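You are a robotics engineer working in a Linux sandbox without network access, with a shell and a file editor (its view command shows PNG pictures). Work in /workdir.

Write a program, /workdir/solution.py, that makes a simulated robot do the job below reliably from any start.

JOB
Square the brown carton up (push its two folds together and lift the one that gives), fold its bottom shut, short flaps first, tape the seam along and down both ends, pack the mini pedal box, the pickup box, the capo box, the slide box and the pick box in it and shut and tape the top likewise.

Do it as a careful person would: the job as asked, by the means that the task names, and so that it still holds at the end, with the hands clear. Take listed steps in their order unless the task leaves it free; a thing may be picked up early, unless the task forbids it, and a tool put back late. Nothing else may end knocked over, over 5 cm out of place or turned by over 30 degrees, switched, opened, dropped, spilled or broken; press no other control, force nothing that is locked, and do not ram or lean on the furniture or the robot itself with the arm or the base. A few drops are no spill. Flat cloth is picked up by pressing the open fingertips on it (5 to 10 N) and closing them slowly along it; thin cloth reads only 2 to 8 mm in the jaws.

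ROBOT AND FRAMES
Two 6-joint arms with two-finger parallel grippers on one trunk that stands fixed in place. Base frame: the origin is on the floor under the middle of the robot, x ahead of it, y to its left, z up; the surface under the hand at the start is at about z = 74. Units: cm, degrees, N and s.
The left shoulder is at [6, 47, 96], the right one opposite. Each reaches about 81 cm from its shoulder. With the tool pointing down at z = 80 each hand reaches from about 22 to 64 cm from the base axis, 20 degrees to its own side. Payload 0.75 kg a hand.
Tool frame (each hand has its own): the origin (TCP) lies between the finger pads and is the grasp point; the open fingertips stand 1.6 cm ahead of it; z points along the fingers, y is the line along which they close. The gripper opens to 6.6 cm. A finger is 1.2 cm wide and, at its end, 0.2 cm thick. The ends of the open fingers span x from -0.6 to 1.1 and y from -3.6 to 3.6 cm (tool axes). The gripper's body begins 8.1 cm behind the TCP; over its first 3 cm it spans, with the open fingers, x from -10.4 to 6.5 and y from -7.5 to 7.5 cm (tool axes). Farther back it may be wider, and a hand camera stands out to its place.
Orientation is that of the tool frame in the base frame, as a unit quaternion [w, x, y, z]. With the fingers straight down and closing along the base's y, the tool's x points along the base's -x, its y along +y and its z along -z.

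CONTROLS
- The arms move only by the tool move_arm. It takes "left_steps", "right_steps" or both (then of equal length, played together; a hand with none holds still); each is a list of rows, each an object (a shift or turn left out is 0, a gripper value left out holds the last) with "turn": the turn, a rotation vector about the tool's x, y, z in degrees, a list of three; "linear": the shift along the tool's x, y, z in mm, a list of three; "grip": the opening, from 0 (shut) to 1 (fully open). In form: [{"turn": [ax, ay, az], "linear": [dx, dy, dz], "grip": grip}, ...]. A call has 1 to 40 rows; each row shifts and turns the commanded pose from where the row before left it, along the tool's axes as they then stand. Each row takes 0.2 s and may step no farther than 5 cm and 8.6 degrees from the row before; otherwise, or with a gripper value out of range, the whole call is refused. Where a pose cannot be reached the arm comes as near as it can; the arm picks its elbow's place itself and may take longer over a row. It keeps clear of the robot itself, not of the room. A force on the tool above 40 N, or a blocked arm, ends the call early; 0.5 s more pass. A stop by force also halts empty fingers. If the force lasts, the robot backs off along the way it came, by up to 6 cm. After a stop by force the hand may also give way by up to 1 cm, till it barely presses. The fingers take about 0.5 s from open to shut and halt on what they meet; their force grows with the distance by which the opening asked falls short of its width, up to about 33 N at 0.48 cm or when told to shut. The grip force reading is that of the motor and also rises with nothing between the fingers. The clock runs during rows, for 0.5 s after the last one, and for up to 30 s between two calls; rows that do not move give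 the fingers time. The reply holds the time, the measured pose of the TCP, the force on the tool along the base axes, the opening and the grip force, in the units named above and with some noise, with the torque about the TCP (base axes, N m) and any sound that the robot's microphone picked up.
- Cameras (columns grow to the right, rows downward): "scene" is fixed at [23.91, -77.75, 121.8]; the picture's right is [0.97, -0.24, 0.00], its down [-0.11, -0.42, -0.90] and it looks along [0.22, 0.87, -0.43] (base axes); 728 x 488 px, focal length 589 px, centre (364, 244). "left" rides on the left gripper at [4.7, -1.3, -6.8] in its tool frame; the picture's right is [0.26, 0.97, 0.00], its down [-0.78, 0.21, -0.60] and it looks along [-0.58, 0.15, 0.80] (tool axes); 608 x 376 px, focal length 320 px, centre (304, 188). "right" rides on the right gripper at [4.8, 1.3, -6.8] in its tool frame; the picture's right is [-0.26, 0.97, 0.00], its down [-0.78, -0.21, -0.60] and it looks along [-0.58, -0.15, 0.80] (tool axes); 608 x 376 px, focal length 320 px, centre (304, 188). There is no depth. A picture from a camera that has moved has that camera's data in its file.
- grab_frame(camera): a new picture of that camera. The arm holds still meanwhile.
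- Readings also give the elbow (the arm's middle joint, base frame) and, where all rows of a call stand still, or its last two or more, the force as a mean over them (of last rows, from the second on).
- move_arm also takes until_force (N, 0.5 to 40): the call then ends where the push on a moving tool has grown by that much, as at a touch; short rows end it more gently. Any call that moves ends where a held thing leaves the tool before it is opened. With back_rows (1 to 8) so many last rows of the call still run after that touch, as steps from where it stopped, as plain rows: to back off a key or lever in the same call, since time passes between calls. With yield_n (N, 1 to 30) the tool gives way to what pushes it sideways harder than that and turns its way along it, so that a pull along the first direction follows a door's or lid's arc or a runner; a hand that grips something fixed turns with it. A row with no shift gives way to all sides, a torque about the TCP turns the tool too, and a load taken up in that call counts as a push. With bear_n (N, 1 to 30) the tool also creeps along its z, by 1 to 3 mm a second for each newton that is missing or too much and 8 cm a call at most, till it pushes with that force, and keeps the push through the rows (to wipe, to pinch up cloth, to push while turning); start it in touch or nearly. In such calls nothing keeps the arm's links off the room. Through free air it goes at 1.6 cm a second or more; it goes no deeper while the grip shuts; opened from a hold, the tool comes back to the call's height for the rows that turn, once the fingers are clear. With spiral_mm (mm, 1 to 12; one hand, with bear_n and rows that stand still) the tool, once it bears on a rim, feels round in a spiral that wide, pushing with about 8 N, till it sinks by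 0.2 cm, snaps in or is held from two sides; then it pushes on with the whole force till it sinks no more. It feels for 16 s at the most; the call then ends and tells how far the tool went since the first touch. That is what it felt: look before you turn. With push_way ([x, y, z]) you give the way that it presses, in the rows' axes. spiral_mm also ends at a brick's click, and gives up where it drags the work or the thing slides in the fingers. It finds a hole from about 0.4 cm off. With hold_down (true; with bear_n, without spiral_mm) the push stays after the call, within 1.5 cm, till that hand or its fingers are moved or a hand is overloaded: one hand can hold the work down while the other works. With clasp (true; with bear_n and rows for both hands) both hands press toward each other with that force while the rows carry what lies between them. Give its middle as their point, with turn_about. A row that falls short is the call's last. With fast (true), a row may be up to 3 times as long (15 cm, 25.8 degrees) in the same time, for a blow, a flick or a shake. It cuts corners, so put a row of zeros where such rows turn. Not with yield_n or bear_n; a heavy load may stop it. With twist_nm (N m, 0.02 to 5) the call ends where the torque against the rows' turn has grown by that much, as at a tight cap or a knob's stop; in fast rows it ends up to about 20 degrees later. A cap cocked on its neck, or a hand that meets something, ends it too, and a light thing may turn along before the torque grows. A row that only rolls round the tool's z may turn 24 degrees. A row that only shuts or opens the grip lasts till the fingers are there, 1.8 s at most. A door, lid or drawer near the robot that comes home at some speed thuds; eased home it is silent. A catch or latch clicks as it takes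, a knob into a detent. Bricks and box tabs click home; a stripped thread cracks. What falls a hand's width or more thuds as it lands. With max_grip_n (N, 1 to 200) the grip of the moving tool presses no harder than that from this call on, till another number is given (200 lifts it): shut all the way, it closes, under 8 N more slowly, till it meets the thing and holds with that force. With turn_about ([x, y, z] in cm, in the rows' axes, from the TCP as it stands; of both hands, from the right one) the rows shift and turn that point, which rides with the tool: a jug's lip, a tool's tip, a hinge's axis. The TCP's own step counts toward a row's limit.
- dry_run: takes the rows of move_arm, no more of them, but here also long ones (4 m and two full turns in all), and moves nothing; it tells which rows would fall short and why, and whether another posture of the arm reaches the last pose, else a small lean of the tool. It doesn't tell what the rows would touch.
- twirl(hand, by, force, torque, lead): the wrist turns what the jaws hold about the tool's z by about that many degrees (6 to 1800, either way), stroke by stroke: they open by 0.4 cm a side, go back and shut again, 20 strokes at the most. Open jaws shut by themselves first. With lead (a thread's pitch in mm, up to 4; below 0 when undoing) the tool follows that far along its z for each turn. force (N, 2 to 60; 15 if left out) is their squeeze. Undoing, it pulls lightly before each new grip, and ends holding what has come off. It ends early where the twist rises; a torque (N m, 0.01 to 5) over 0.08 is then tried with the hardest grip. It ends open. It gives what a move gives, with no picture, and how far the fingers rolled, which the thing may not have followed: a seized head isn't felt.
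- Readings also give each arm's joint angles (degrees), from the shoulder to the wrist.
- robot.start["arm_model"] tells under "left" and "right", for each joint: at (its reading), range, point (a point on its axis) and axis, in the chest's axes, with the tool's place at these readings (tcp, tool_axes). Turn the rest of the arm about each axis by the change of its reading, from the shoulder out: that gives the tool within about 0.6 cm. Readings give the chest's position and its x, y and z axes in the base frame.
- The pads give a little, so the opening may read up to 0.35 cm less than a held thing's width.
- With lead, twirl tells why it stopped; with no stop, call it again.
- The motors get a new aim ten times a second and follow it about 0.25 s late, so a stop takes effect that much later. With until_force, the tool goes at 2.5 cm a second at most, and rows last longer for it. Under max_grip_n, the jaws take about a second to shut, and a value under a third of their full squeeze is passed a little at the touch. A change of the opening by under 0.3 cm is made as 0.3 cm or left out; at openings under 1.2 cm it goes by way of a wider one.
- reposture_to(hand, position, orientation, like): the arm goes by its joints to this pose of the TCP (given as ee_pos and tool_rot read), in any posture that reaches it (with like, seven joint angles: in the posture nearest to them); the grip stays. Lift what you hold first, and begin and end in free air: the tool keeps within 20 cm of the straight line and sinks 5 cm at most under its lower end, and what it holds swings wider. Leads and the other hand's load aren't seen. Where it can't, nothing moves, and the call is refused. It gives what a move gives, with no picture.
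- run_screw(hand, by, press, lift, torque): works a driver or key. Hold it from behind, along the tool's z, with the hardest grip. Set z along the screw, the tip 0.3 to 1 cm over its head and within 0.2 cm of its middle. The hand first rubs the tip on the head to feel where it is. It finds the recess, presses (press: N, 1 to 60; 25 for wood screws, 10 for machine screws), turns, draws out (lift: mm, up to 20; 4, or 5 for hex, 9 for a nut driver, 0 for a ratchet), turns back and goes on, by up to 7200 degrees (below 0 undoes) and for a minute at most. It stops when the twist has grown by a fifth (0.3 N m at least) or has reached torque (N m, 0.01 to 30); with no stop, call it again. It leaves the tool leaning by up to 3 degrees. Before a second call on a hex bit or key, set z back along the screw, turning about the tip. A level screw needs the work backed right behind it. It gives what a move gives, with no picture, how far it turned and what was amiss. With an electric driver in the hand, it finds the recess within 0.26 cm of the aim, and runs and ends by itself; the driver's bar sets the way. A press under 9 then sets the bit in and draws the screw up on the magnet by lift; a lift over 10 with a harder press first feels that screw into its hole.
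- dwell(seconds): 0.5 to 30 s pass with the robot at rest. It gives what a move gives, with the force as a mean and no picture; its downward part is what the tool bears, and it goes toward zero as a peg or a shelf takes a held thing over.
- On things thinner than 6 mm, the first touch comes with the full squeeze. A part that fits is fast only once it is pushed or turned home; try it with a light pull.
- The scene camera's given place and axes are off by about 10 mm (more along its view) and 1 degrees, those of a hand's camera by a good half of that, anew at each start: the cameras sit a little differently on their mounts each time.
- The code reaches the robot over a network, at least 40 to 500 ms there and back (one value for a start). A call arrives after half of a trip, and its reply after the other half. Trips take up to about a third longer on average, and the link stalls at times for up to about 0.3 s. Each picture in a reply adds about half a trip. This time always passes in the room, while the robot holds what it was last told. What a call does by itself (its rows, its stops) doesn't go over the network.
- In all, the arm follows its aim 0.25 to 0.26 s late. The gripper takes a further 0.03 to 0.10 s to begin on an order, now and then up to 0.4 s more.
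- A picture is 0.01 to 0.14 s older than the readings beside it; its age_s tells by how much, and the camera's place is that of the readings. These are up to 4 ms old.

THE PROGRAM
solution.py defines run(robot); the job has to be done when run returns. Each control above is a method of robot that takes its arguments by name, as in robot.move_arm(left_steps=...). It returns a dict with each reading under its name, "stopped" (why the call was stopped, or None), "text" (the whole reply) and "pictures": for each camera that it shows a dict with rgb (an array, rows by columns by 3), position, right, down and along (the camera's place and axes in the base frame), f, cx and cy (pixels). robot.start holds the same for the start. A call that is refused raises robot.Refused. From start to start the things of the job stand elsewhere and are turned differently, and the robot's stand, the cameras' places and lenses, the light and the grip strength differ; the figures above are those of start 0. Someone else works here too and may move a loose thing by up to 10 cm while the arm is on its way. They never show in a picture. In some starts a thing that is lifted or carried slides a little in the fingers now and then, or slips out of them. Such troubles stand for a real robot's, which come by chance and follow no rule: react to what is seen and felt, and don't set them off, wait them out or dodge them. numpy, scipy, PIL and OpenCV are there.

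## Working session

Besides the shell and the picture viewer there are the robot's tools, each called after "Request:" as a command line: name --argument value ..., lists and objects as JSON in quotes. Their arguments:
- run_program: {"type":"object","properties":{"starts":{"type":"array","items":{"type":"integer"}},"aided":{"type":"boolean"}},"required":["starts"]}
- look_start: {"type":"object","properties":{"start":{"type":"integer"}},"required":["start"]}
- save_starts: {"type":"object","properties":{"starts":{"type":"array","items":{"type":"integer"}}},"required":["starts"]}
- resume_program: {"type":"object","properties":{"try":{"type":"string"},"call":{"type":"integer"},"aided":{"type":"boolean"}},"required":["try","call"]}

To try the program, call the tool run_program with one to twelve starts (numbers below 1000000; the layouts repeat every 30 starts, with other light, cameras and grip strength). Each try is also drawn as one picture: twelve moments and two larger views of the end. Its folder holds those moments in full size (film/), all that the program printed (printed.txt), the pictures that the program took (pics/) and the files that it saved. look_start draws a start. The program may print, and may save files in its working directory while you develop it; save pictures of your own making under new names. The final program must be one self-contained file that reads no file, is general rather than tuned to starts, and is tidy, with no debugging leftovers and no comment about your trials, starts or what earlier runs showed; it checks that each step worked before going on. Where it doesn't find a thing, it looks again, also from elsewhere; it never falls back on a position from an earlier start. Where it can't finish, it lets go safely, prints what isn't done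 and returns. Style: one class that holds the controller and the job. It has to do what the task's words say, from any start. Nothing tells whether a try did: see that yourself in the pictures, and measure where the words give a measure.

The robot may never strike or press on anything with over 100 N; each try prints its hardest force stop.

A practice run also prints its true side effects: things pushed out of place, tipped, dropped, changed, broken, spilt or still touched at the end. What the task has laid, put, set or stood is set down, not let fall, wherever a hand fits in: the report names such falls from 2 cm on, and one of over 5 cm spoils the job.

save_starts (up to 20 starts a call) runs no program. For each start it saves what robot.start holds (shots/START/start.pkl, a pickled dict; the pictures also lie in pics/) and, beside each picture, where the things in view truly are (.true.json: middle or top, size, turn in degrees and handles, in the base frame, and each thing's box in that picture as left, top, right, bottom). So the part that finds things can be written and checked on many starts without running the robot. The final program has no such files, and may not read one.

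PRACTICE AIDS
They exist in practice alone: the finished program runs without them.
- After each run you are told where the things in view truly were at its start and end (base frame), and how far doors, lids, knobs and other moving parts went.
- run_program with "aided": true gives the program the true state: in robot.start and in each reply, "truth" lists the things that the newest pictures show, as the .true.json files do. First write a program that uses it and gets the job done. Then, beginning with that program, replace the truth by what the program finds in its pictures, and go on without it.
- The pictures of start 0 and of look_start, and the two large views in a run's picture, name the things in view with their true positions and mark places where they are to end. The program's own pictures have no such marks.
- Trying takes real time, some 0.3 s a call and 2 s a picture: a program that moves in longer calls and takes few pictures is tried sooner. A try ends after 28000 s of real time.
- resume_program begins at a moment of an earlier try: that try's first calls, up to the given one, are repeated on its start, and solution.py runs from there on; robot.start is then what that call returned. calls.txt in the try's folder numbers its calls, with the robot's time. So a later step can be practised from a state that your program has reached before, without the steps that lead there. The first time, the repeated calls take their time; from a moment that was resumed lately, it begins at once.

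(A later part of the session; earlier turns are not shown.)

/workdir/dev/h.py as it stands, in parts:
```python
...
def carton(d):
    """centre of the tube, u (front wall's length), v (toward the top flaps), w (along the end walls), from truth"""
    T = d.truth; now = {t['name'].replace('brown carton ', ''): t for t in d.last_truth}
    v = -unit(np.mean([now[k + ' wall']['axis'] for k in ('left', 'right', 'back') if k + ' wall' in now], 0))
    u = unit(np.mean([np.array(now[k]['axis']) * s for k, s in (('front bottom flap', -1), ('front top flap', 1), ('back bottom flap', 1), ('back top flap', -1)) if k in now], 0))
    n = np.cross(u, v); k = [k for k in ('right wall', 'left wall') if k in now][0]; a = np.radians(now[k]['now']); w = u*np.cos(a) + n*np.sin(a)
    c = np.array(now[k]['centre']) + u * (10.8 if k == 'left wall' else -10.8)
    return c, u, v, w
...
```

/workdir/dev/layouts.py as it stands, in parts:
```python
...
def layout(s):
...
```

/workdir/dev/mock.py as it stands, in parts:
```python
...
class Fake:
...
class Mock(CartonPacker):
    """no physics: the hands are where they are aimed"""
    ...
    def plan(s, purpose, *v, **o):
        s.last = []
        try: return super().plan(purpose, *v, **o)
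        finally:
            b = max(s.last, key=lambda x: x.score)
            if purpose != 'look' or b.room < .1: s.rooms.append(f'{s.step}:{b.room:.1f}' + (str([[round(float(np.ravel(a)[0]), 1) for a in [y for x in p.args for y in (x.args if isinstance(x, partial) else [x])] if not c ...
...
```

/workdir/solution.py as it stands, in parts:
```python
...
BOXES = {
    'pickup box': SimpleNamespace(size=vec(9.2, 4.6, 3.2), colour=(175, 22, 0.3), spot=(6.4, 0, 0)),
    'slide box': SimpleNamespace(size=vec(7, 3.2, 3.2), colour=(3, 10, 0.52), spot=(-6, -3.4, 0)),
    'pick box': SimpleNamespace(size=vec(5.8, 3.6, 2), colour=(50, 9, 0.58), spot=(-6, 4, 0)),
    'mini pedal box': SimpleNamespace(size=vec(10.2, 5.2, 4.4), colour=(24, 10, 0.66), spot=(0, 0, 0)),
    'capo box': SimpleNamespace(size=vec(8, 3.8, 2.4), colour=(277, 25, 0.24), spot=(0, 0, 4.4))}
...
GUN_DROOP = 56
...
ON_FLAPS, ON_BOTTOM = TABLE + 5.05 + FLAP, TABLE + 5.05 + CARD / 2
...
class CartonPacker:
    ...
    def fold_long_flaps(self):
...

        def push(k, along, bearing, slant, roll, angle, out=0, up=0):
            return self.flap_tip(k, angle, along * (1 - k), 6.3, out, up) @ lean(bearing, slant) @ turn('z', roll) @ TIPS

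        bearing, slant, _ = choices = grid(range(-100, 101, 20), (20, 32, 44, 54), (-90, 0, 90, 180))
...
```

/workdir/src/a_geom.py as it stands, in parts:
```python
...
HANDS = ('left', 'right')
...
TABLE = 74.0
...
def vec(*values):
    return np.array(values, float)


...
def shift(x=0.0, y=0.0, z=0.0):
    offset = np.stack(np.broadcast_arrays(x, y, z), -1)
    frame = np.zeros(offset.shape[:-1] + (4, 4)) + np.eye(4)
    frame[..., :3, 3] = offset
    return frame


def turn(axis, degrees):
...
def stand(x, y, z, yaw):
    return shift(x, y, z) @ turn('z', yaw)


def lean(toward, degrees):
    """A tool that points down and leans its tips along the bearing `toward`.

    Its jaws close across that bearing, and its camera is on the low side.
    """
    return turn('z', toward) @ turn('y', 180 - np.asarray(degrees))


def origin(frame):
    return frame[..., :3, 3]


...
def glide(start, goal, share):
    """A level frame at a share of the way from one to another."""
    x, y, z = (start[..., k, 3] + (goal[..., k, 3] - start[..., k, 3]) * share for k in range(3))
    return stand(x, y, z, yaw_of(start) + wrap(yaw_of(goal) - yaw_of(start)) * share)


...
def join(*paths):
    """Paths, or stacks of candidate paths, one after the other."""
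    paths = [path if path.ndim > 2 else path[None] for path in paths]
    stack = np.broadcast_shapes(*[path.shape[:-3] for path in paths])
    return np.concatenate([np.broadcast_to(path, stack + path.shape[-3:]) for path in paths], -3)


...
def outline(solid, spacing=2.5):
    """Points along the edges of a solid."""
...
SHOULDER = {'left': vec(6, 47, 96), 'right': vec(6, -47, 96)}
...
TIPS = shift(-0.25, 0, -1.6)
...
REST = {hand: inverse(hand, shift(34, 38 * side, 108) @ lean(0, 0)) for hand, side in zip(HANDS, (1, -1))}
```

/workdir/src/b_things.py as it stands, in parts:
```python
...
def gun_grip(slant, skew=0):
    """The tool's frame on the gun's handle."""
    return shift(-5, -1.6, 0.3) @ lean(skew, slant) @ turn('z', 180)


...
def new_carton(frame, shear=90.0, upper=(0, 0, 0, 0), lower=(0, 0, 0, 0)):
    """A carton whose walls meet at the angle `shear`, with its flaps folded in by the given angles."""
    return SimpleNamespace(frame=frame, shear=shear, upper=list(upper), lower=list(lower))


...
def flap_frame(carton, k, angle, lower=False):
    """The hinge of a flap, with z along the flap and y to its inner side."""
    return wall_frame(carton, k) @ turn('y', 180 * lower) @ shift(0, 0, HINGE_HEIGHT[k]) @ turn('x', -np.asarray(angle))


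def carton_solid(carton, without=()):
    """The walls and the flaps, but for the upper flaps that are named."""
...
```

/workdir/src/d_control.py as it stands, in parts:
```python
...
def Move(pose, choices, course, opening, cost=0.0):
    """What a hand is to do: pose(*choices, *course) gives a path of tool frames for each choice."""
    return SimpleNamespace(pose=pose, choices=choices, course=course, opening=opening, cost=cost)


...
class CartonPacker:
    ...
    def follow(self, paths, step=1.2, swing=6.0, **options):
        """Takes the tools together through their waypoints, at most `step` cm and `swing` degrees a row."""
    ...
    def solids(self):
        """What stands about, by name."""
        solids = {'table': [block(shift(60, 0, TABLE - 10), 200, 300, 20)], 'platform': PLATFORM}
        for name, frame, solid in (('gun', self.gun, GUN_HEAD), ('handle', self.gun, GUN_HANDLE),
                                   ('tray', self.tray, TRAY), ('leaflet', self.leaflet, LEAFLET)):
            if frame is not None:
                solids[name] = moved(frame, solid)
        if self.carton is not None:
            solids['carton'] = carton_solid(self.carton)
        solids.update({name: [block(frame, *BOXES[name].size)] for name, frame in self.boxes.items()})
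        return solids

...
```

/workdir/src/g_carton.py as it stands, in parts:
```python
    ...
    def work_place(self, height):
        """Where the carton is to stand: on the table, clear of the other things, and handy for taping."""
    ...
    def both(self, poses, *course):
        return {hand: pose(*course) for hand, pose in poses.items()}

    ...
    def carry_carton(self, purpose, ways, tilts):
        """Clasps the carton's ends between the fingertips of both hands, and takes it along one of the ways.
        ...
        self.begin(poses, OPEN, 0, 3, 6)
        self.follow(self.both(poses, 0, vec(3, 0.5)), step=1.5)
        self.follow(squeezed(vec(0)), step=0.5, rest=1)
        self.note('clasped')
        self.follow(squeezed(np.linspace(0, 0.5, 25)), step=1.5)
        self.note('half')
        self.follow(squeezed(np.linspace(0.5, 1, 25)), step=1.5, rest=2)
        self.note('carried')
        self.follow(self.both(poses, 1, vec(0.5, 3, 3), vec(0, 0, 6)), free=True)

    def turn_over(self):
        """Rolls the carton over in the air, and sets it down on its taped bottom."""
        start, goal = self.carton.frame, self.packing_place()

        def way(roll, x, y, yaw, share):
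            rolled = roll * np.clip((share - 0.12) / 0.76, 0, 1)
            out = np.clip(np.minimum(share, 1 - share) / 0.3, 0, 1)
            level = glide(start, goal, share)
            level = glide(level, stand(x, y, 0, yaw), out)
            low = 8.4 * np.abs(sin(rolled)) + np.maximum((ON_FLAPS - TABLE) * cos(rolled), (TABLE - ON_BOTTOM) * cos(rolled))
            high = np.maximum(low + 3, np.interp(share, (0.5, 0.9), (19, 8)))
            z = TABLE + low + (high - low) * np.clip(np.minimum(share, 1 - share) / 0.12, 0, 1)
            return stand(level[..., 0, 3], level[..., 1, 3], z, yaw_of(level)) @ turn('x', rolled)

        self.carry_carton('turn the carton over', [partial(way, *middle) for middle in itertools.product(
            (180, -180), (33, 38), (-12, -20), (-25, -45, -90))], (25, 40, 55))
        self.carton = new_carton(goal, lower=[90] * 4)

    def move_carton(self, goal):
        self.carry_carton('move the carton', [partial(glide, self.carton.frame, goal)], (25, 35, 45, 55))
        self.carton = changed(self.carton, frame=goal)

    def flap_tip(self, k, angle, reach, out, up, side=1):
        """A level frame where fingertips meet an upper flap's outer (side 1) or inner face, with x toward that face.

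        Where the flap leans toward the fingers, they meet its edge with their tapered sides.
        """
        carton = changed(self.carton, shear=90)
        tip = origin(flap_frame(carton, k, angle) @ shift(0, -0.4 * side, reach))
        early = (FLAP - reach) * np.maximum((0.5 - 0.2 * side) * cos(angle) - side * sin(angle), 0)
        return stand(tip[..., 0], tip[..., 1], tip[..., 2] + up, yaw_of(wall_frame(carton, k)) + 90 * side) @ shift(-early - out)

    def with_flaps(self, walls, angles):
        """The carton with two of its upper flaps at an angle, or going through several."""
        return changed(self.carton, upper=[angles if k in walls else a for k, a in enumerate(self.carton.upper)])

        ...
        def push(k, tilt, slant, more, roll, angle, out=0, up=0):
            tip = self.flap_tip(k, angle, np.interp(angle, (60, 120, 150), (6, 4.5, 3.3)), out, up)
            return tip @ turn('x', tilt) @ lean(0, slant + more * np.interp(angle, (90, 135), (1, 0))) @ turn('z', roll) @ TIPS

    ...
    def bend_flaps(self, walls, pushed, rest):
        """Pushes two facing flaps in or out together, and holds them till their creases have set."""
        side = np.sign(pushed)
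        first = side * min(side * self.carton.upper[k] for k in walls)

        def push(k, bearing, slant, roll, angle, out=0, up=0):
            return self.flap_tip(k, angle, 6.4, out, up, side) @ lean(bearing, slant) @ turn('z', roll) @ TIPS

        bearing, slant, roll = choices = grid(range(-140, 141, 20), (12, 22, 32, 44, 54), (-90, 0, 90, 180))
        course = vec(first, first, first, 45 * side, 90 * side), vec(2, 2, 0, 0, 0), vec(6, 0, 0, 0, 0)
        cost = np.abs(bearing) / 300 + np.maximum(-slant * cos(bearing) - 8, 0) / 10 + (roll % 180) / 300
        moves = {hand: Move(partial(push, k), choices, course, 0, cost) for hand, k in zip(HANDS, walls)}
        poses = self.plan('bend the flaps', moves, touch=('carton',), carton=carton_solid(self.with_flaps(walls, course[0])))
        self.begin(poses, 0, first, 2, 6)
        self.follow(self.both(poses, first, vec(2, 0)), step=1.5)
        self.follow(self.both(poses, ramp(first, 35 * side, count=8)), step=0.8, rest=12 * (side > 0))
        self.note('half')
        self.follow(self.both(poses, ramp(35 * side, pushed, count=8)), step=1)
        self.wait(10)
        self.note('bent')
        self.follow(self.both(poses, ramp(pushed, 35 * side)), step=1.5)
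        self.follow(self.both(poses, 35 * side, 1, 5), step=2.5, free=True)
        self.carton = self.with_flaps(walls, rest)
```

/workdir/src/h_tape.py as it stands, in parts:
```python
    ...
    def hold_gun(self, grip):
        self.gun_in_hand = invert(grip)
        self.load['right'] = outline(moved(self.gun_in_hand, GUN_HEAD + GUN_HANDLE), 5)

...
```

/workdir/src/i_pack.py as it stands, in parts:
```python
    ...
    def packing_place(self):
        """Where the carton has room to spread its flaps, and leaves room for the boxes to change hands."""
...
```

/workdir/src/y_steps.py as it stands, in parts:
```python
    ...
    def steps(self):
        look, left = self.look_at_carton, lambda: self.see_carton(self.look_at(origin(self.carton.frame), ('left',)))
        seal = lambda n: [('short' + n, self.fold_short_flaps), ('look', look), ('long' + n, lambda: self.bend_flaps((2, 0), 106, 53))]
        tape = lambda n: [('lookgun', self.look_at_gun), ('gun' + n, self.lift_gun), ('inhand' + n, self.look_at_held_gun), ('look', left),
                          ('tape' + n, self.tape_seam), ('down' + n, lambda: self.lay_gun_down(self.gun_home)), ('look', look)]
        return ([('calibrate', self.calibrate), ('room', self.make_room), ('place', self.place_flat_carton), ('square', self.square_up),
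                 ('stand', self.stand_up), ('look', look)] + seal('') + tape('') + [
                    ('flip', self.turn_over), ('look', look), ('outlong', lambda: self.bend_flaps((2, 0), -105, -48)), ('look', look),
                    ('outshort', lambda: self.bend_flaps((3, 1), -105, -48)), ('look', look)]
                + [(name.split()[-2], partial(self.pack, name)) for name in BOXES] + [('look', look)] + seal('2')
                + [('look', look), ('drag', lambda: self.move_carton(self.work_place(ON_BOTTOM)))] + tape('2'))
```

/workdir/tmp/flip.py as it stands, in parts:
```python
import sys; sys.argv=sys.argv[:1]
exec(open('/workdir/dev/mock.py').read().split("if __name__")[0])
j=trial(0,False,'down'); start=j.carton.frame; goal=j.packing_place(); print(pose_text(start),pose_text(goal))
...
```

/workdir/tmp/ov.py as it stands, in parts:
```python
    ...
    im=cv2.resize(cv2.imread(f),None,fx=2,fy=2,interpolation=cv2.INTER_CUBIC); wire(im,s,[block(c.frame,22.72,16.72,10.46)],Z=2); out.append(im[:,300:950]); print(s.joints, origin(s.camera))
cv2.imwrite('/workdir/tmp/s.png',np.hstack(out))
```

```bash
cd /workdir && cat dev/truth.py dev/harness.py dev/mock.py dev/layouts.py dev/x1.py dv.sh lg.sh tl.sh
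```

```text
# ---------------------------------------------------------------- practice only: truth -> state
WALLS = ('front', 'right', 'back', 'left')

def merge_truth(lists):
    return {t['name'].replace('brown carton ', ''): t for l in lists for t in (l or [])}

def half_turned(c):
    return changed(c, frame=c.frame @ turn('z', 180), upper=c.upper[2:] + c.upper[:2], lower=c.lower[2:] + c.lower[:2])

def over_turned(c):
    sw = lambda a: [a[2], a[1], a[0], a[3]]
    return changed(c, frame=c.frame @ turn('x', 180), shear=180 - c.shear, upper=sw(c.lower), lower=sw(c.upper))

def true_carton(T, like=None):
    sh = [T[k]['now'] for k in ('right wall', 'left wall') if k in T] + [180 - T[k]['now'] for k in ('back wall',) if k in T]
    shear = np.mean(sh) if sh else (like.shear if like else 2)
    c = new_carton(np.eye(4), shear, *[[T.get(f'{w} {e} flap', {}).get('now', np.nan) for w in WALLS] for e in ('bottom', 'top')])
    A, B = [], []
    for k, w in enumerate(WALLS):
        n = w + ' wall' if k else 'brown carton'
        if n in T: A.append(origin(wall_frame(c, k))); B.append(T[n]['centre'])
        for lower, e in ((False, 'bottom'), (True, 'top')):
            n = f'{w} {e} flap'
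            if n in T:
                F = flap_frame(c, k, T[n]['now'], lower); A += [origin(F @ shift(0, 0, FLAP / 2)), origin(F)]; B += [T[n]['centre'], T[n]['pivot']]
    if len(A) < 4: return None
    A, B = np.array(A), np.array(B); R = Rotation.align_vectors(B - B.mean(0), A - A.mean(0))[0].as_matrix()
    c.frame = np.eye(4); c.frame[:3, :3] = R; c.frame[:3, 3] = B.mean(0) - R @ A.mean(0)
    c.miss = np.abs(apply(c.frame, A) - B).max()
    if like is not None:
        c = max((c, half_turned(c), over_turned(c), half_turned(over_turned(c))), key=lambda x: np.trace(x.frame[:3, :3].T @ like.frame[:3, :3]))
    for k in range(4):
        if np.isnan(c.upper[k]): c.upper[k] = like.upper[k] if like else 0
        if np.isnan(c.lower[k]): c.lower[k] = like.lower[k] if like else 0
    return c

def true_frame(t): return stand(*t['centre'], t['yaw'])
def true_tray(t): return stand(*t['centre'][:2], TABLE, t['yaw'] + 90 * (t['size'][0] < t['size'][1]))
def true_leaflet(t): return stand(*t['centre'][:2], TABLE, wrap(t['yaw'] + 90, 180)) @ shift(-t['size'][1] / 2)
def pose_text(f): return f'({f[0,3]:.1f},{f[1,3]:.1f},{f[2,3]:.1f},{yaw_of(f):.0f})'
def carton_text(c):
    return f'{pose_text(c.frame)} up{c.frame[2,2]:.2f} sh{c.shear:.0f} U{[round(a) for a in c.upper]} L{[round(a) for a in c.lower]}'

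# ---------------------------------------------------------------- practice only: harness
import os, pickle, glob, json, time, traceback
np.set_printoptions(precision=1, suppress=True, linewidth=200)
START = int(os.getcwd().split('start')[-1]) if 'start' in os.getcwd() else 0

class Spy:
    def __init__(s, robot): s.robot = robot; s.start = robot.start; s.Refused = robot.Refused; s.n = 0; s.truth = []; s.heard = []; s.log = []; s.time = 0; s.moves = []
    def __getattr__(s, name):
        def call(**k):
            o = getattr(s.robot, name)(**k); s.n += 1; s.time = o.get('time_s', s.time)
            if name != 'grab_frame': s.moves.append((s.n, name, k, {a: b for a, b in o.items() if a not in ('pictures', 'truth')}))
            if name == 'grab_frame': s.truth.append(o.get('truth'))
            s.heard += [l[7:] for l in o.get('text', '').split('\n') if l.startswith('heard')]
            if o.get('stopped'): print('  STOP', s.n, o['stopped'][:150])
            return o
        return call

class Dev(CartonPacker):
    NOTES = ()
    def picture(s, hand):
        shot = super().picture(hand); shot.call = s.robot.n; shot.truth = s.robot.truth[-1]; shot.step = s.step
        shot.state = {k: getattr(s, k, None) for k in ('carton', 'gun', 'gun_in_hand')}; shot.state['boxes'] = dict(s.boxes)
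        shot.state['q'] = {h: s.joints(h) for h in HANDS}; shot.state['width'] = {h: s.width(h) for h in HANDS}
        s.robot.log.append(shot); return shot
    def truth_of(s, shots, scene=True):
        L = [x.truth for x in shots]
        if scene: s.robot.grab_frame(camera='scene'); L = [s.robot.truth[-1]] + L
        return merge_truth(L)
    def note(s, *a):
        if a[0] in ('settle', 'edges'): print(s.robot.n, a[0], *[str(np.round(x, 2).tolist()) for x in a[1:]], file=open('log.txt', 'a')); return
        if s.NOTES != 'all' and a[0] not in s.NOTES and s.step not in s.NOTES: return
        T = s.truth_of([]); c = true_carton(T, s.carton)
        err = {h: (origin(s.tool(h)) - origin(s.aimed(h))).round(1).tolist() for h in HANDS}
        if 'red tape gun' in T and s.load['right'] is not None and c is not None and s.gun is None:
            g = s.true_grip(T['red tape gun']); R = invert(c.frame) @ s.tool('right') @ invert(g) @ ROLLER
            a = a + ('roller', origin(R) - vec(0, 0, 5.23), 'e%.0f phi%.0f' % (atan(-R[2, 0], R[0, 0]), atan(g[0, 2], -g[2, 2])))
        if c is not None and s.packed: a = a + tuple(n[:6] + pose_text(invert(c.frame) @ true_frame(T[n])) + 't%d' % T[n]['tilt'] for n in s.packed if n in T)
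        print('  ', s.robot.n, *[np.round(np.array(x) * 1.0, 2) if not isinstance(x, str) else x for x in a], 'e', *err.values(), 'F', *[[round(x) for x in s.reading[h + '_wrist_force']] for h in HANDS],
              c and carton_text(c), *s.robot.heard, file=open('log.txt', 'a')); s.robot.heard = []
    def see_table(s, shots, points):
        s.robot.grab_frame(camera='scene')
        T = merge_truth([s.robot.start.get('truth')] + s.robot.truth); json.dump([list(T0) for T0 in s.robot.truth if T0], open('survey_truth.json', 'w'))
        w = layout(START % 30)
        s.carton = true_carton(T); g = ground_of(s.carton); s.carton = lying_carton(stand(g[0, 3], g[1, 3], TABLE, yaw_of(g)), 2)
        s.boxes = {k: true_frame(T[k]) for k in BOXES}; s.tray = true_tray(T['blue order tray']) if 'blue order tray' in T else w.tray
        s.leaflet = true_leaflet(T['carton leaflet']) if 'carton leaflet' in T else w.leaflet; s.table = w.table
        s.gun = true_frame(T['red tape gun']) if 'red tape gun' in T else w.gun
        if 'red tape gun' not in T: s.look_at_gun()
        s.gun_home = s.gun; s.points = points
        tops = [(p[2] - TRAY_FLOOR - BOXES[k].size[2]) for k, f in s.boxes.items() for p in points if (np.abs(apply(invert(f), p[None])[0, :2]) < BOXES[k].size[:2] / 2 - .4).all()]
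        print('   pts', len(points), 'top err %.2f' % np.median(tops), 'ground', pose_text(g), 'gun', pose_text(s.gun), 'rel', pose_text(invert(g) @ s.gun))
    def see_carton(s, shots):
        c = true_carton(s.truth_of(shots), s.carton); print('   carton', carton_text(c), file=open('log.txt', 'a'))
        if abs(c.frame[2, 2]) > .9: c.frame = stand(*origin(c.frame), yaw_of(c.frame))
        else: g = ground_of(c); c.frame = lying_carton(stand(g[0, 3], g[1, 3], TABLE, yaw_of(g)), c.shear).frame
        s.carton = c
    def see_gun(s, shots): s.gun = true_frame(s.truth_of(shots, False)['red tape gun'])
    def see_box(s, name, shots):
        T = s.truth_of(shots)
        if name in T:
            f = true_frame(T[name]); old = s.boxes[name]; s.boxes[name] = f if abs(wrap(yaw_of(f) - yaw_of(old))) < 90 else f @ turn('z', 180)
            print('   box', name, pose_text(f), 'was', pose_text(old), file=open('log.txt', 'a'))
    def true_grip(s, t):
        tool = s.tool('right'); c = vec(*t['centre']); w = tool[:3, :3].T @ (c - t['handles'][0])
        gy = vec(0, np.sign(w[1]), 0); gx = unit(w * vec(1, 0, 1)); G = shift(*c); G[:3, :3] = tool[:3, :3] @ np.c_[gx, gy, np.cross(gx, gy)]
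        return invert(G) @ tool
    def see_held_gun(s, shots):
        g = s.true_grip(s.truth_of(shots)['red tape gun']); print('   grip', origin(g), 'phi %.1f' % atan(g[0, 2], -g[2, 2]), s.width('right')); s.hold_gun(g)

def practise(robot, cls, until=None):
    spy = Spy(robot); j = cls(spy) if robot.start['time_s'] == 0 else cls.__new__(cls); first = 0
    if robot.start['time_s'] > 0:
        for f in sorted(glob.glob(f'/workdir/runs/*_start{START}/ck_*.pkl'))[::-1]:
            d = pickle.load(open(f, 'rb'))
            if abs(d['reading']['time_s'] - robot.start['time_s']) < .3 and norm(vec(*d['reading']['right_ee_pos']) - robot.start['right_ee_pos']) < .1: break
        else: raise RuntimeError('no checkpoint')
        spy.n, name = d.pop('call'), d.pop('next'); j.packed = []; j.__dict__.update(d); j.robot = spy; first = [n for n, _ in j.steps()].index(name); print('resumed', f)
    try:
        marks = []
        for i, (name, step) in enumerate(j.steps()):
            if i < first: continue
            if i > first and not name.startswith('look'):
                j.wait(.5); d = {k: v for k, v in j.__dict__.items() if k != 'robot'}; d['reading'] = {k: v for k, v in j.reading.items() if k not in ('pictures', 'truth')}
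                pickle.dump({**d, 'call': spy.n, 'next': name}, open(f'ck_{name}.pkl', 'wb')); marks.append(f'{name}:{spy.n}@{spy.time:.0f}')
            j.step = name; step()
            if name == until: break
    except Trouble as e: print('TROUBLE in', j.step, e, traceback.extract_tb(e.__traceback__)[1:][-3:][0].lineno)
    finally:
        print(*marks, 'end %.0f' % spy.time)
        for x in spy.log: x.rgb = None
        pickle.dump(spy.log, open('shots.pkl', 'wb')); pickle.dump(({a: b for a, b in robot.start.items() if a not in ('pictures', 'truth')}, spy.moves, j.errors), open('moves.pkl', 'wb'))
import sys
for f in ('src/a_geom','src/b_things','src/c_vision'): exec(compile(open(f'/workdir/{f}.py').read(),f,'exec'))
import glob
exec(compile(''.join(open(f).read() for f in sorted(glob.glob('/workdir/src/[d-y]_*.py'))),'cls','exec'))
for f in ('dev/truth','dev/layouts'): exec(compile(open(f'/workdir/{f}.py').read(),f,'exec'))
import time, traceback
np.set_printoptions(precision=1, suppress=True, linewidth=200)
FROM = ([x[2:] for x in sys.argv if x.startswith('f=')] + [''])[0]
class Fake:
    Refused = RuntimeError
    def __init__(s, n):
        s.start = pickle.load(open(f'/workdir/shots/{n}/start.pkl', 'rb')); s.time = 0
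class Mock(CartonPacker):
    """no physics: the hands are where they are aimed"""
    def joints(s, hand): return s.aim[hand] if hasattr(s, 'aim') else read_joints(hand, s.reading)
    def play(s, tracks, openings=None, rest=0, free=False, **feel):
        s.opening.update(openings or {}); s.robot.time += .2 * (max([len(t) for t in tracks.values()], default=0) + rest) + .8
        for h, t in tracks.items(): s.aim[h] = t[-1]
    def settle(s, *a, **k): pass
    def wait(s, t): s.robot.time += t
    def width(s, hand): return {"room": 2.1, "gun": 2.1, "gun2": 2.1, "stand": .3}.get(s.step, getattr(s, 'held', 0))
    def picture(s, hand): return None
    def note(s, *a): pass
    def open_folds(s, *a):
        s.reading = {'right_finger_force': 2}; super().open_folds(*a); return True
    def tool(s, h): return s.aimed(h)
    def see_carton(s, shots): pass
    see_gun = see_held_gun = see_carton
    def see_box(s, name, shots): s.held = BOXES[name].size[1]
    def weigh(s, moves, **o):
        b = super().weigh(moves, **o); b.moves, b.o = moves, o; s.last.append(b); return b
    def explain(s, b):
        o = dict(b.o); o.pop('mind_other', 0); touch, skip = o.pop('touch', ()), o.pop('skip', ()); S = {k: v for k, v in {**s.solids(), **o}.items() if k not in skip}; out = []; Q = {}; B = {}
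        for h, m in b.moves.items():
            P = b.poses[h](*m.course); P = P.reshape(-1, 4, 4); q = Q[h] = inverse(h, P); B[h] = s.balls(h, m.opening); c, r = arm_balls(h, q, B[h])
            sl = [slack(h, P[i:i + 1]) for i in range(len(P))]; i = np.argmin(sl); L = [(sl[i], f'slack@{i}{q[i].round().astype(int).tolist()}'.replace(' ', ''))]
            for k, v in S.items():
                f = TIP_BALLS * (k in touch); d = distance(c[:, f:], v) - r[f:]; i, n = np.unravel_index(d.argmin(), d.shape); L.append((d.min(), f'{k}@{i}b{n + f}'))
            out += [f'{h[0]}:{t}={v:.1f}' for v, t in sorted(L)[:3] if v < 1]
        for h in HANDS: Q.setdefault(h, s.aim[h]); B.setdefault(h, s.balls(h))
        g = np.ravel(s.apart(Q, B)); return ' {' + ' '.join(out) + (f' apart@{g.argmin()}={g.min():.1f}' if g.min() < 1 else '') + '}'
    def plan(s, purpose, *v, **o):
        s.last = []
        try: return super().plan(purpose, *v, **o)
        finally:
            b = max(s.last, key=lambda x: x.score)
            if purpose != 'look' or b.room < .1: s.rooms.append(f'{s.step}:{b.room:.1f}' + (str([[round(float(np.ravel(a)[0]), 1) for a in [y for x in p.args for y in (x.args if isinstance(x, partial) else [x])] if not callable(a) and np.size(a) == 1] for p in b.poses.values()]).replace(' ', '').replace('.0', '') if s.verbose else '') + (s.explain(b) if b.room < (.6 if s.verbose else .1) else ''))
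def trial(n, verbose=False, until=None, cls=Mock):
    j = cls(Fake(n)); w = layout(n); j.rooms = []; j.last = []; j.verbose = verbose; t0 = time.time()
    for k in ('carton', 'gun', 'tray', 'leaflet', 'table', 'boxes'): setattr(j, k, getattr(w, k))
    j.gun_home = j.gun; j.aim = {h: vec(*q) for h, q in zip(HANDS, SURVEY[-1])}; end = 'ok'
    try:
        for name, step in j.steps()[1:]:
            j.step = name; step()
            if name in ('stand', 'place', 'flip', 'drag'): j.rooms.append(pose_text(j.carton.frame))
            if name == until: break
    except Trouble as e: end = f'TROUBLE {j.step}: {e} {[x.lineno for x in traceback.extract_tb(e.__traceback__)][1:]}'
    print(n, end, f'{j.robot.time:.0f}s cpu{time.time() - t0:.0f}', *[r for r in j.rooms[max([0] + [i for i, r in enumerate(j.rooms) if r.startswith(FROM)][:1]):]], flush=True); return j
if __name__ == '__main__':
    a = sys.argv[1:]; v = '-v' in a; until = [x[2:] for x in a if x.startswith('u=')]
    for n in [int(x) for x in a if x.isdigit()] or range(30): trial(n, v, until[0] if until else None)
import json, glob, os, pickle
EDGE=[24.5,25,21,22,23,19,19,23,15,17,17,22,19,15,21,24,14,18,14,24,25,14,21,14,19,20,19,24,20,18]
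FOOT=[61,62,61,60,60,57,56,59,51,54,54,61,56,52,60,63,51,57,52,64,63,51,58,51,57,56,57,62,58,57]
def layout_truth(s):
    L = [json.load(open(f))['things'] for k in (s, s + 30, s + 60) for f in glob.glob(f'/workdir/shots/{k}/pics/*.true.json')]
    for f in glob.glob('/workdir/runs/*/survey.pkl'):
        if int(f.split('start')[1].split('/')[0]) % 30 == s:
            g = f.replace('survey.pkl', 'survey_truth.json')
            if not os.path.exists(g): json.dump(pickle.load(open(f, 'rb'))['truth'], open(g, 'w'))
    for f in glob.glob('/workdir/runs/*/survey_truth.json'):
        if int(f.split('start')[1].split('/')[0]) % 30 == s: L += json.load(open(f))
    return merge_truth(L)
def fake_gun(c, s):
    P = outline(GUN_HEAD + GUN_HANDLE); S = carton_solid(c)
    for y in np.arange(-25, -90, -.5):
        g = stand(FOOT[s] - 15, y, GUN_MIDDLE, s * 7 % 30 - 15)
        if distance(apply(g, P), S).min() > 1 + s * 3 % 7 and y < c.frame[1, 3] - 15: return g
def layout(s):
    T = layout_truth(s); w = SimpleNamespace(); c = true_carton(T)
    g = ground_of(c); w.carton = lying_carton(stand(g[0, 3], g[1, 3], TABLE, yaw_of(g)), 2); g = ground_of(w.carton)
    w.boxes = {k: true_frame(T[k]) for k in BOXES if k in T}
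    P = np.array([origin(f) for f in w.boxes.values()]); y = yaw_of(list(w.boxes.values())[0])
    w.tray = true_tray(T['blue order tray']) if 'blue order tray' in T else stand(*P.mean(0)[:2], TABLE, y)
    w.leaflet = true_leaflet(T['carton leaflet']) if 'carton leaflet' in T else stand(FOOT[s], -13, TABLE, 0)
    w.gun = true_frame(T['red tape gun']) if 'red tape gun' in T else fake_gun(w.carton, s)
    w.table = (EDGE[s], 100, -85, 55); w.known = [k for k in ('blue order tray', 'carton leaflet', 'red tape gun') if k in T]
    return w
class X(Dev):
    NOTES = ('squeezed', 'upright', 'back', 'over', 'pinch', 'stood', 'shorts', 'half', 'longs', 'tape', 'laid', 'handle')
def run(robot): practise(robot, X)
#!/bin/bash
# ./dv.sh dev/xNN.py : practice build
cd /workdir; cat src/[a-y]_*.py dev/truth.py dev/layouts.py dev/harness.py "$@" > solution.py; python3 -m py_compile solution.py
#!/bin/bash
# ./lg.sh RUN STARTS... : compact logs
r=$1; shift; for s in "$@"; do echo "== $s"; sed -e 's/U\[0, 0, 0, 0\] //; s/L\[0, 0, 0, 0\]//; s/up-\?0.00 //; s/up-\?1.00 //; s/, /,/g; s/-0\.0\([],]\)/0\1/g; s/\.0\([],) ]\)/\1/g; s/^ *//' /workdir/runs/${r}_start$s/log.txt | grep -Ev "${SKIP:-NOTHING}" | uniq; done
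#!/bin/bash
SKIP=${SKIP:-xxx} /workdir/lg.sh $1 $2 | sed -e 's/ e \[[^]]*\] \[[^]]*\]//; s/sh90.*L\[[^]]*\]//; s/F \[[^]]*\]/F/; s/  */ /g' | tail -${3:-16}
```

```bash
cd /workdir && python3 - <<'EOF'
import re
s=open('src/g_carton.py').read()
a=s.index('    def turn_over(self):'); b=s.index('    def move_carton(')
s=s[:a]+'''    def turn_over(self):
        """Rolls the carton over in the air, and sets it down on its taped bottom."""
        start = self.carton.frame

        def way(x, y, yaw, share):
            ends = glide(start, stand(x + 2, y - 2, ON_BOTTOM, yaw), np.round(share))
            level = glide(ends, stand(x, y, TABLE + 19, -90), np.interp(share, (0.06, 0.25, 0.75, 0.94), (0, 1, 1, 0)))
            lift = np.interp(share, (0, 0.06, 0.25, 0.75, 0.94, 1), (0, 3, 0, 0, 4, 0))
            return shift(0, 0, lift) @ level @ turn('x', np.interp(share, (0.25, 0.75), (0, -180)))

        ways = [partial(way, *middle) for middle in itertools.product((31, 35), (-8, -14, -20), (-80, -95))]
        self.carton = new_carton(self.carry_carton('turn the carton over', ways, (35, 50, 60)), lower=[90] * 4)

'''+s[b:]
s=s.replace('''        self.follow(self.both(poses, 1, vec(0.5, 3, 3), vec(0, 0, 6)), free=True)
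''','''        self.follow(self.both(poses, 1, vec(0.5, 3, 3), vec(0, 0, 6)), free=True)
        return way(1.0)
''')
open('src/g_carton.py','w').write(s)
s=open('src/y_steps.py').read()
s=s.replace("('flip', self.turn_over), ('look', look), ('outlong'","('flip', self.turn_over), ('look', look), ('turn', lambda: self.move_carton(self.packing_place())), ('look', look), ('outlong'")
open('src/y_steps.py','w').write(s)
EOF
OMP_NUM_THREADS=1 timeout 550 python3 dev/mock.py -v f=flip 0
```

```text
0 TROUBLE outlong: there is no room to bend the flaps [920, 676, 44, 228] 356s cpu6 flip:2.5[[180,35,-8,-80,50,0,35,0],[0,35,-8,-80,60,0,50,0]] (37.0,-10.0,79.2,-80) turn:2.2[[180,55,0,55,0],[0,45,0,45,0]] outlong:-0.8[[2,-100,54,0],[0,-60,12,0]] {l:carton@2b51=-0.8}
```

```bash
cd /workdir && python3 - <<'EOF'
s=open('src/y_steps.py').read()
s=s.replace("('outlong', lambda: self.bend_flaps((2, 0), -105, -48)), ('look', look),\n                    ('outshort', lambda: self.bend_flaps((3, 1), -105, -48))","('outshort', lambda: self.bend_flaps((3, 1), -105, -48)), ('look', look),\n                    ('outlong', lambda: self.bend_flaps((2, 0), -105, -48))")
open('src/y_steps.py','w').write(s)
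s=open('dev/mock.py').read()
s=s.replace("('stand', 'place', 'flip', 'drag')","('stand', 'place', 'flip', 'turn', 'drag')")
open('dev/mock.py','w').write(s)
EOF
OMP_NUM_THREADS=1 timeout 550 python3 dev/mock.py -v f=turn 0 3
```

```text
0 TROUBLE outlong: there is no room to bend the flaps [921, 676, 44, 228] 388s cpu6 turn:2.2[[180,55,0,55,0],[0,45,0,45,0]] (41.0,-20.5,79.2,-47) outshort:0.5[[3,140,44,0],[1,0,12,0]] {l:carton@1b20=0.5} outlong:-0.8[[2,-100,54,0],[0,-40,12,180]] {l:carton@2b51=-0.8 apart@0=0.5}
3 TROUBLE outlong: there is no room to bend the flaps [921, 676, 44, 228] 387s cpu6 turn:2.0[[180,55,0,55,0],[0,25,0,55,0]] (41.0,-20.5,79.2,-39) outshort:0.4[[3,120,44,0],[1,0,12,0]] {l:carton@1b21=0.4 l:slack@0[-57,53,31,-31,64,48]=0.8} outlong:-0.8[[2,-100,54,0],[0,-40,12,180]] {l:carton@2b51=-0.8 apart@0=0.5}
```

```bash
cd /workdir && cat > tmp/top.py <<'EOF'
import sys
args=sys.argv[1:]; sys.argv=sys.argv[:1]
exec(open('/workdir/dev/mock.py').read().split("if __name__")[0])
def draw(j,label,K=2.6,extra=()):
    im=np.full((int(72*K),int(130*K),3),255,np.uint8)
    px=lambda p:np.c_[(55-p[:,1])*K,(78-p[:,0])*K].astype(np.int32)
    def poly(solid,col,fill=False):
        for b in solid:
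            h=cv2.convexHull(px(outline([b],50)))
            cv2.fillConvexPoly(im,h,col) if fill else cv2.polylines(im,[h],True,col,1)
    S=j.solids()
    for k,col in (('platform',(150,150,150)),('leaflet',(200,200,200)),('tray',(200,100,0)),('gun',(0,0,255)),('handle',(0,0,255)),('carton',(30,100,160))):
        if k in S: poly(S[k],col,k in('platform','leaflet'))
    for k in BOXES:
        if k in S: poly(S[k],(0,150,0),True)
    for e in extra: poly(e,(255,0,255))
    y=int((78-j.table[0])*K); cv2.line(im,(0,y),(999,y),(0,0,0))
    for h in HANDS: cv2.circle(im,tuple(px(SHOULDER[h][None])[0].tolist()),int(58*K),(0,200,200))
    cv2.putText(im,label,(3,14),0,.5,(0,0,0)); im[:,-1]=0; im[-1]=0; return im
def sheet(ims,cols):
    ims=ims+[ims[0]*0]*(-len(ims)%cols); cv2.imwrite('/workdir/tmp/s.png',np.vstack([np.hstack(ims[i:i+cols]) for i in range(0,len(ims),cols)]))
if __name__=='__main__':
    ims=[]
    for n in range(30):
        j=Mock(Fake(n)); w=layout(n)
        for k in ('carton','gun','tray','leaflet','table','boxes'): setattr(j,k,getattr(w,k))
        j.gun_home=j.gun; j.carton=new_carton(j.work_place(ON_BOTTOM),lower=[90]*4); ims.append(draw(j,str(n)+' '+''.join(k[0] for k in w.known)))
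    sheet(ims,5)
EOF
python3 tmp/top.py
```

```text
(no output)
```

View /workdir/tmp/s.png

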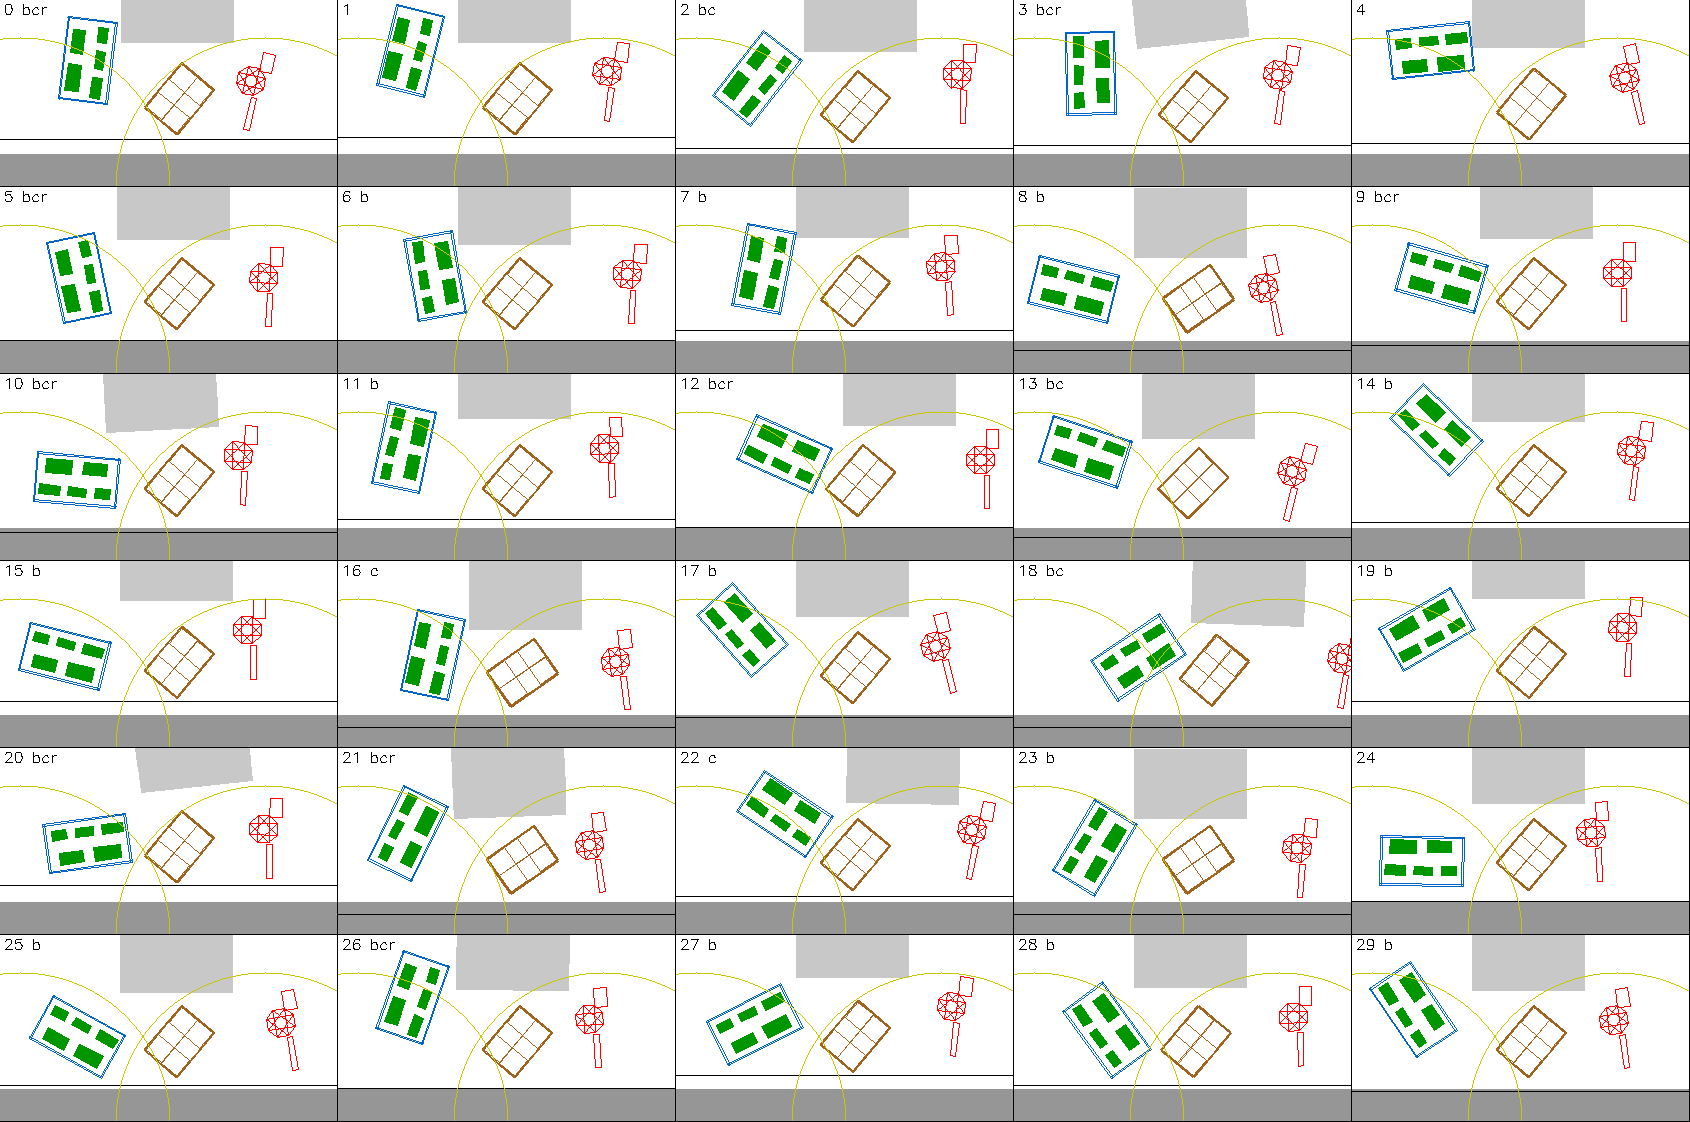

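```bash
cd /workdir && python3 - <<'EOF'
s=open('src/g_carton.py').read()
s=s.replace('''    def flap_tip(self, k, angle, reach, out, up, side=1):
        """A level frame where fingertips meet an upper flap's outer (side 1) or inner face, with x toward that face.
''','''    def flap_tip(self, k, angle, reach, out, up, side=1, along=0):
        """A level frame where fingertips meet an upper flap's outer (side 1) or inner face, with x toward that face.
''')
s=s.replace("tip = origin(flap_frame(carton, k, angle) @ shift(0, -0.4 * side, reach))","tip = origin(flap_frame(carton, k, angle) @ shift(along * (1 - k // 2 * 2), -0.4 * side, reach))")
s=s.replace('''        def push(k, bearing, slant, roll, angle, out=0, up=0):
            return self.flap_tip(k, angle, 6.4, out, up, side) @ lean(bearing, slant) @ turn('z', roll) @ TIPS
''','''        def push(k, along, bearing, slant, roll, angle, out=0, up=0):
            return self.flap_tip(k, angle, 6.4, out, up, side, along) @ lean(bearing, slant) @ turn('z', roll) @ TIPS
''')
s=s.replace('''        moves = {hand: Move(partial(push, k), choices, course, 0, cost) for hand, k in zip(HANDS, walls)}
        poses = self.plan('bend the flaps', moves, touch=('carton',), carton=carton_solid(self.with_flaps(walls, course[0])))
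''','''        variants = [{hand: Move(partial(push, k, along), choices, course, 0, cost - along / 40) for hand, k in zip(HANDS, walls)}
                    for along in ((0,) if 1 in walls else (0, -4, -7.5))]
        poses = self.plan('bend the flaps', *variants, touch=('carton',), carton=carton_solid(self.with_flaps(walls, course[0])))
''')
open('src/g_carton.py','w').write(s)
EOF
cat > tmp/region.py <<'EOF'
import sys
args=sys.argv[1:]; sys.argv=sys.argv[:1]
exec(open('/workdir/dev/mock.py').read().split("if __name__")[0])
class Done(Exception): pass
class R(Mock):
    def travel(s,*a,**k): raise Done
def room(step,x,y,yaw):
    j=R(Fake(0)); j.rooms=[]; j.verbose=False; j.step=step; j.aim=dict(REST); j.last=[]
    low=step.endswith('2') or step.startswith('out')
    U={'short':[0]*4,'long':[0,85,0,85],'tape':[53,88,53,88],'outshort':[0]*4,'outlong':[0,-45,0,-45],'short2':[-45]*4,'long2':[-45,85,-45,85],'tape2':[53,88,53,88]}[step]
    j.carton=new_carton(stand(x,y,ON_BOTTOM if low else ON_FLAPS,yaw),upper=U,lower=[90*low]*4)
    if step.startswith('tape'): j.hold_gun(gun_grip(GUN_DROOP))
    f={'short':j.fold_short_flaps,'long':lambda:j.bend_flaps((2,0),106,53),'tape':j.tape_seam,'outshort':lambda:j.bend_flaps((3,1),-100,-45),'outlong':lambda:j.bend_flaps((2,0),-100,-45)}[step.rstrip('2')]
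    try: f()
    except (Done,Trouble): pass
    return min(float(r.split(':')[1].split(' ')[0]) for r in j.rooms)
for step in args:
    print(step,'  x=31 | 37; y=-6,-12,-18,-24')
    for yaw in (-25,-40,-55,-70,-85):
        print(yaw,*['|' if y is None else '%4.1f'%room(step,x,y,yaw) for x in (31,37) for y in (-6,-12,-18,-24,None)],flush=True)
EOF
(OMP_NUM_THREADS=1 python3 tmp/region.py short long tape tape2 > tmp/r1.txt 2>&1 &  OMP_NUM_THREADS=1 python3 tmp/region.py outshort outlong short2 long2 > tmp/r2.txt 2>&1; wait); paste tmp/r1.txt tmp/r2.txt
```

```text
short   x=31 | 37; y=-6,-12,-18,-24	outshort   x=31 | 37; y=-6,-12,-18,-24
-25  0.7  1.0  0.6 -0.9 |  0.2  0.7  0.1 -2.2 |	-25 -0.7 -0.6 -0.9 -0.9 |  1.0  1.0  1.4  0.4 |
-40  1.1  1.1  0.6 -0.8 |  0.7  1.0  0.4 -0.8 |	-40 -0.7 -0.6 -0.9 -1.0 |  1.6  1.7  1.3  0.5 |
-55  1.1  1.1  1.0 -0.6 |  1.1  1.1  0.6 -1.0 |	-55  1.2  1.2  1.6  0.5 |  1.6  1.7  1.4  0.5 |
-70  1.1  1.1  1.0  0.1 |  1.1  1.1  0.5 -2.1 |	-70  1.6  1.6  1.0  0.5 |  1.6  2.0  1.4 -0.2 |
-85  1.1  1.1  1.0 -0.5 |  1.1  1.0  0.6 -0.7 |	-85  1.6  1.6  1.7  0.5 |  1.6  2.0  0.9  0.5 |
long   x=31 | 37; y=-6,-12,-18,-24	outlong   x=31 | 37; y=-6,-12,-18,-24
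-25  0.7  0.7  0.7  0.7 |  0.8  0.7  0.6  0.6 |	-25 -2.5 -1.6  0.7  0.5 | -2.2 -0.7  0.5  0.5 |
-40  0.8  0.7  0.6  0.7 |  0.6  0.7  0.6  0.6 |	-40  0.1  0.1  0.5  0.1 | -2.2 -0.7  0.3  0.5 |
-55  0.6  0.6  0.6  0.7 |  0.7  0.6  0.7  0.8 |	-55  0.3  0.3  0.3  0.2 | -2.4  0.1  1.3  1.3 |
-70  0.6  0.6  0.7  0.6 |  0.6  0.7  0.6  0.6 |	-70 -2.9 -1.7 -0.6 -0.2 | -2.0  0.1  1.3  1.3 |
-85  0.7  0.8  0.6 -0.1 |  0.6  0.6 -0.1 -5.3 |	-85 -2.9 -2.9 -0.2 -0.6 | -1.6 -0.9 -1.3 -5.6 |
tape   x=31 | 37; y=-6,-12,-18,-24	short2   x=31 | 37; y=-6,-12,-18,-24
-25  0.6  0.6  0.6  0.6 | -3.5 -2.0 -1.2 -0.9 |	-25  1.1  1.1  1.1  0.5 |  1.0  1.5  1.0 -1.1 |
-40 -3.6  0.6  0.6  0.5 | -2.3  0.6  0.5  0.0 |	-40  1.2  1.1  1.3  0.6 |  1.1  1.1  1.2  0.3 |
-55 -11.9 -6.1 -0.3 -0.5 | -11.4 -5.5 -0.1 -0.5 |	-55  1.2  1.2  1.6  0.8 |  1.2  1.1  1.3 -0.0 |
-70 -19.2 -13.2 -7.3 -1.5 | -19.3 -13.4 -7.5 -1.7 |	-70  1.2  1.2  1.6  1.1 |  1.1  1.2  1.3 -0.9 |
-85 -25.1 -19.2 -13.3 -7.5 | -26.0 -20.1 -14.3 -8.6 |	-85  1.2  1.1  1.6  0.7 |  1.1  1.2  1.2  0.4 |
tape2   x=31 | 37; y=-6,-12,-18,-24	long2   x=31 | 37; y=-6,-12,-18,-24
-25 -4.9 -4.9 -4.9 -4.9 | -0.1 -2.0 -2.0 -2.0 |	-25  0.7  0.7  0.7  0.6 |  0.7  0.8  0.6  0.7 |
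-40 -3.3 -3.3 -3.3 -3.3 | -1.2 -0.4 -0.4 -0.4 |	-40  0.7  0.7  0.7  0.6 |  0.7  0.7  0.7  0.7 |
-55 -11.0 -5.1 -2.2 -2.2 | -10.4 -4.4 -0.1 -0.5 |	-55  0.7  0.6  0.6  0.6 |  0.6  0.6  0.6  0.7 |
-70 -18.3 -12.3 -6.3 -1.6 | -18.5 -12.5 -6.5 -1.8 |	-70  0.6  0.6  0.7  0.8 |  0.6  0.7  0.6  0.6 |
-85 -24.3 -18.3 -12.4 -6.4 | -25.2 -19.3 -13.4 -7.6 |	-85  0.7  0.6  0.6 -0.1 |  0.6  0.6 -0.1 -2.7 |
```

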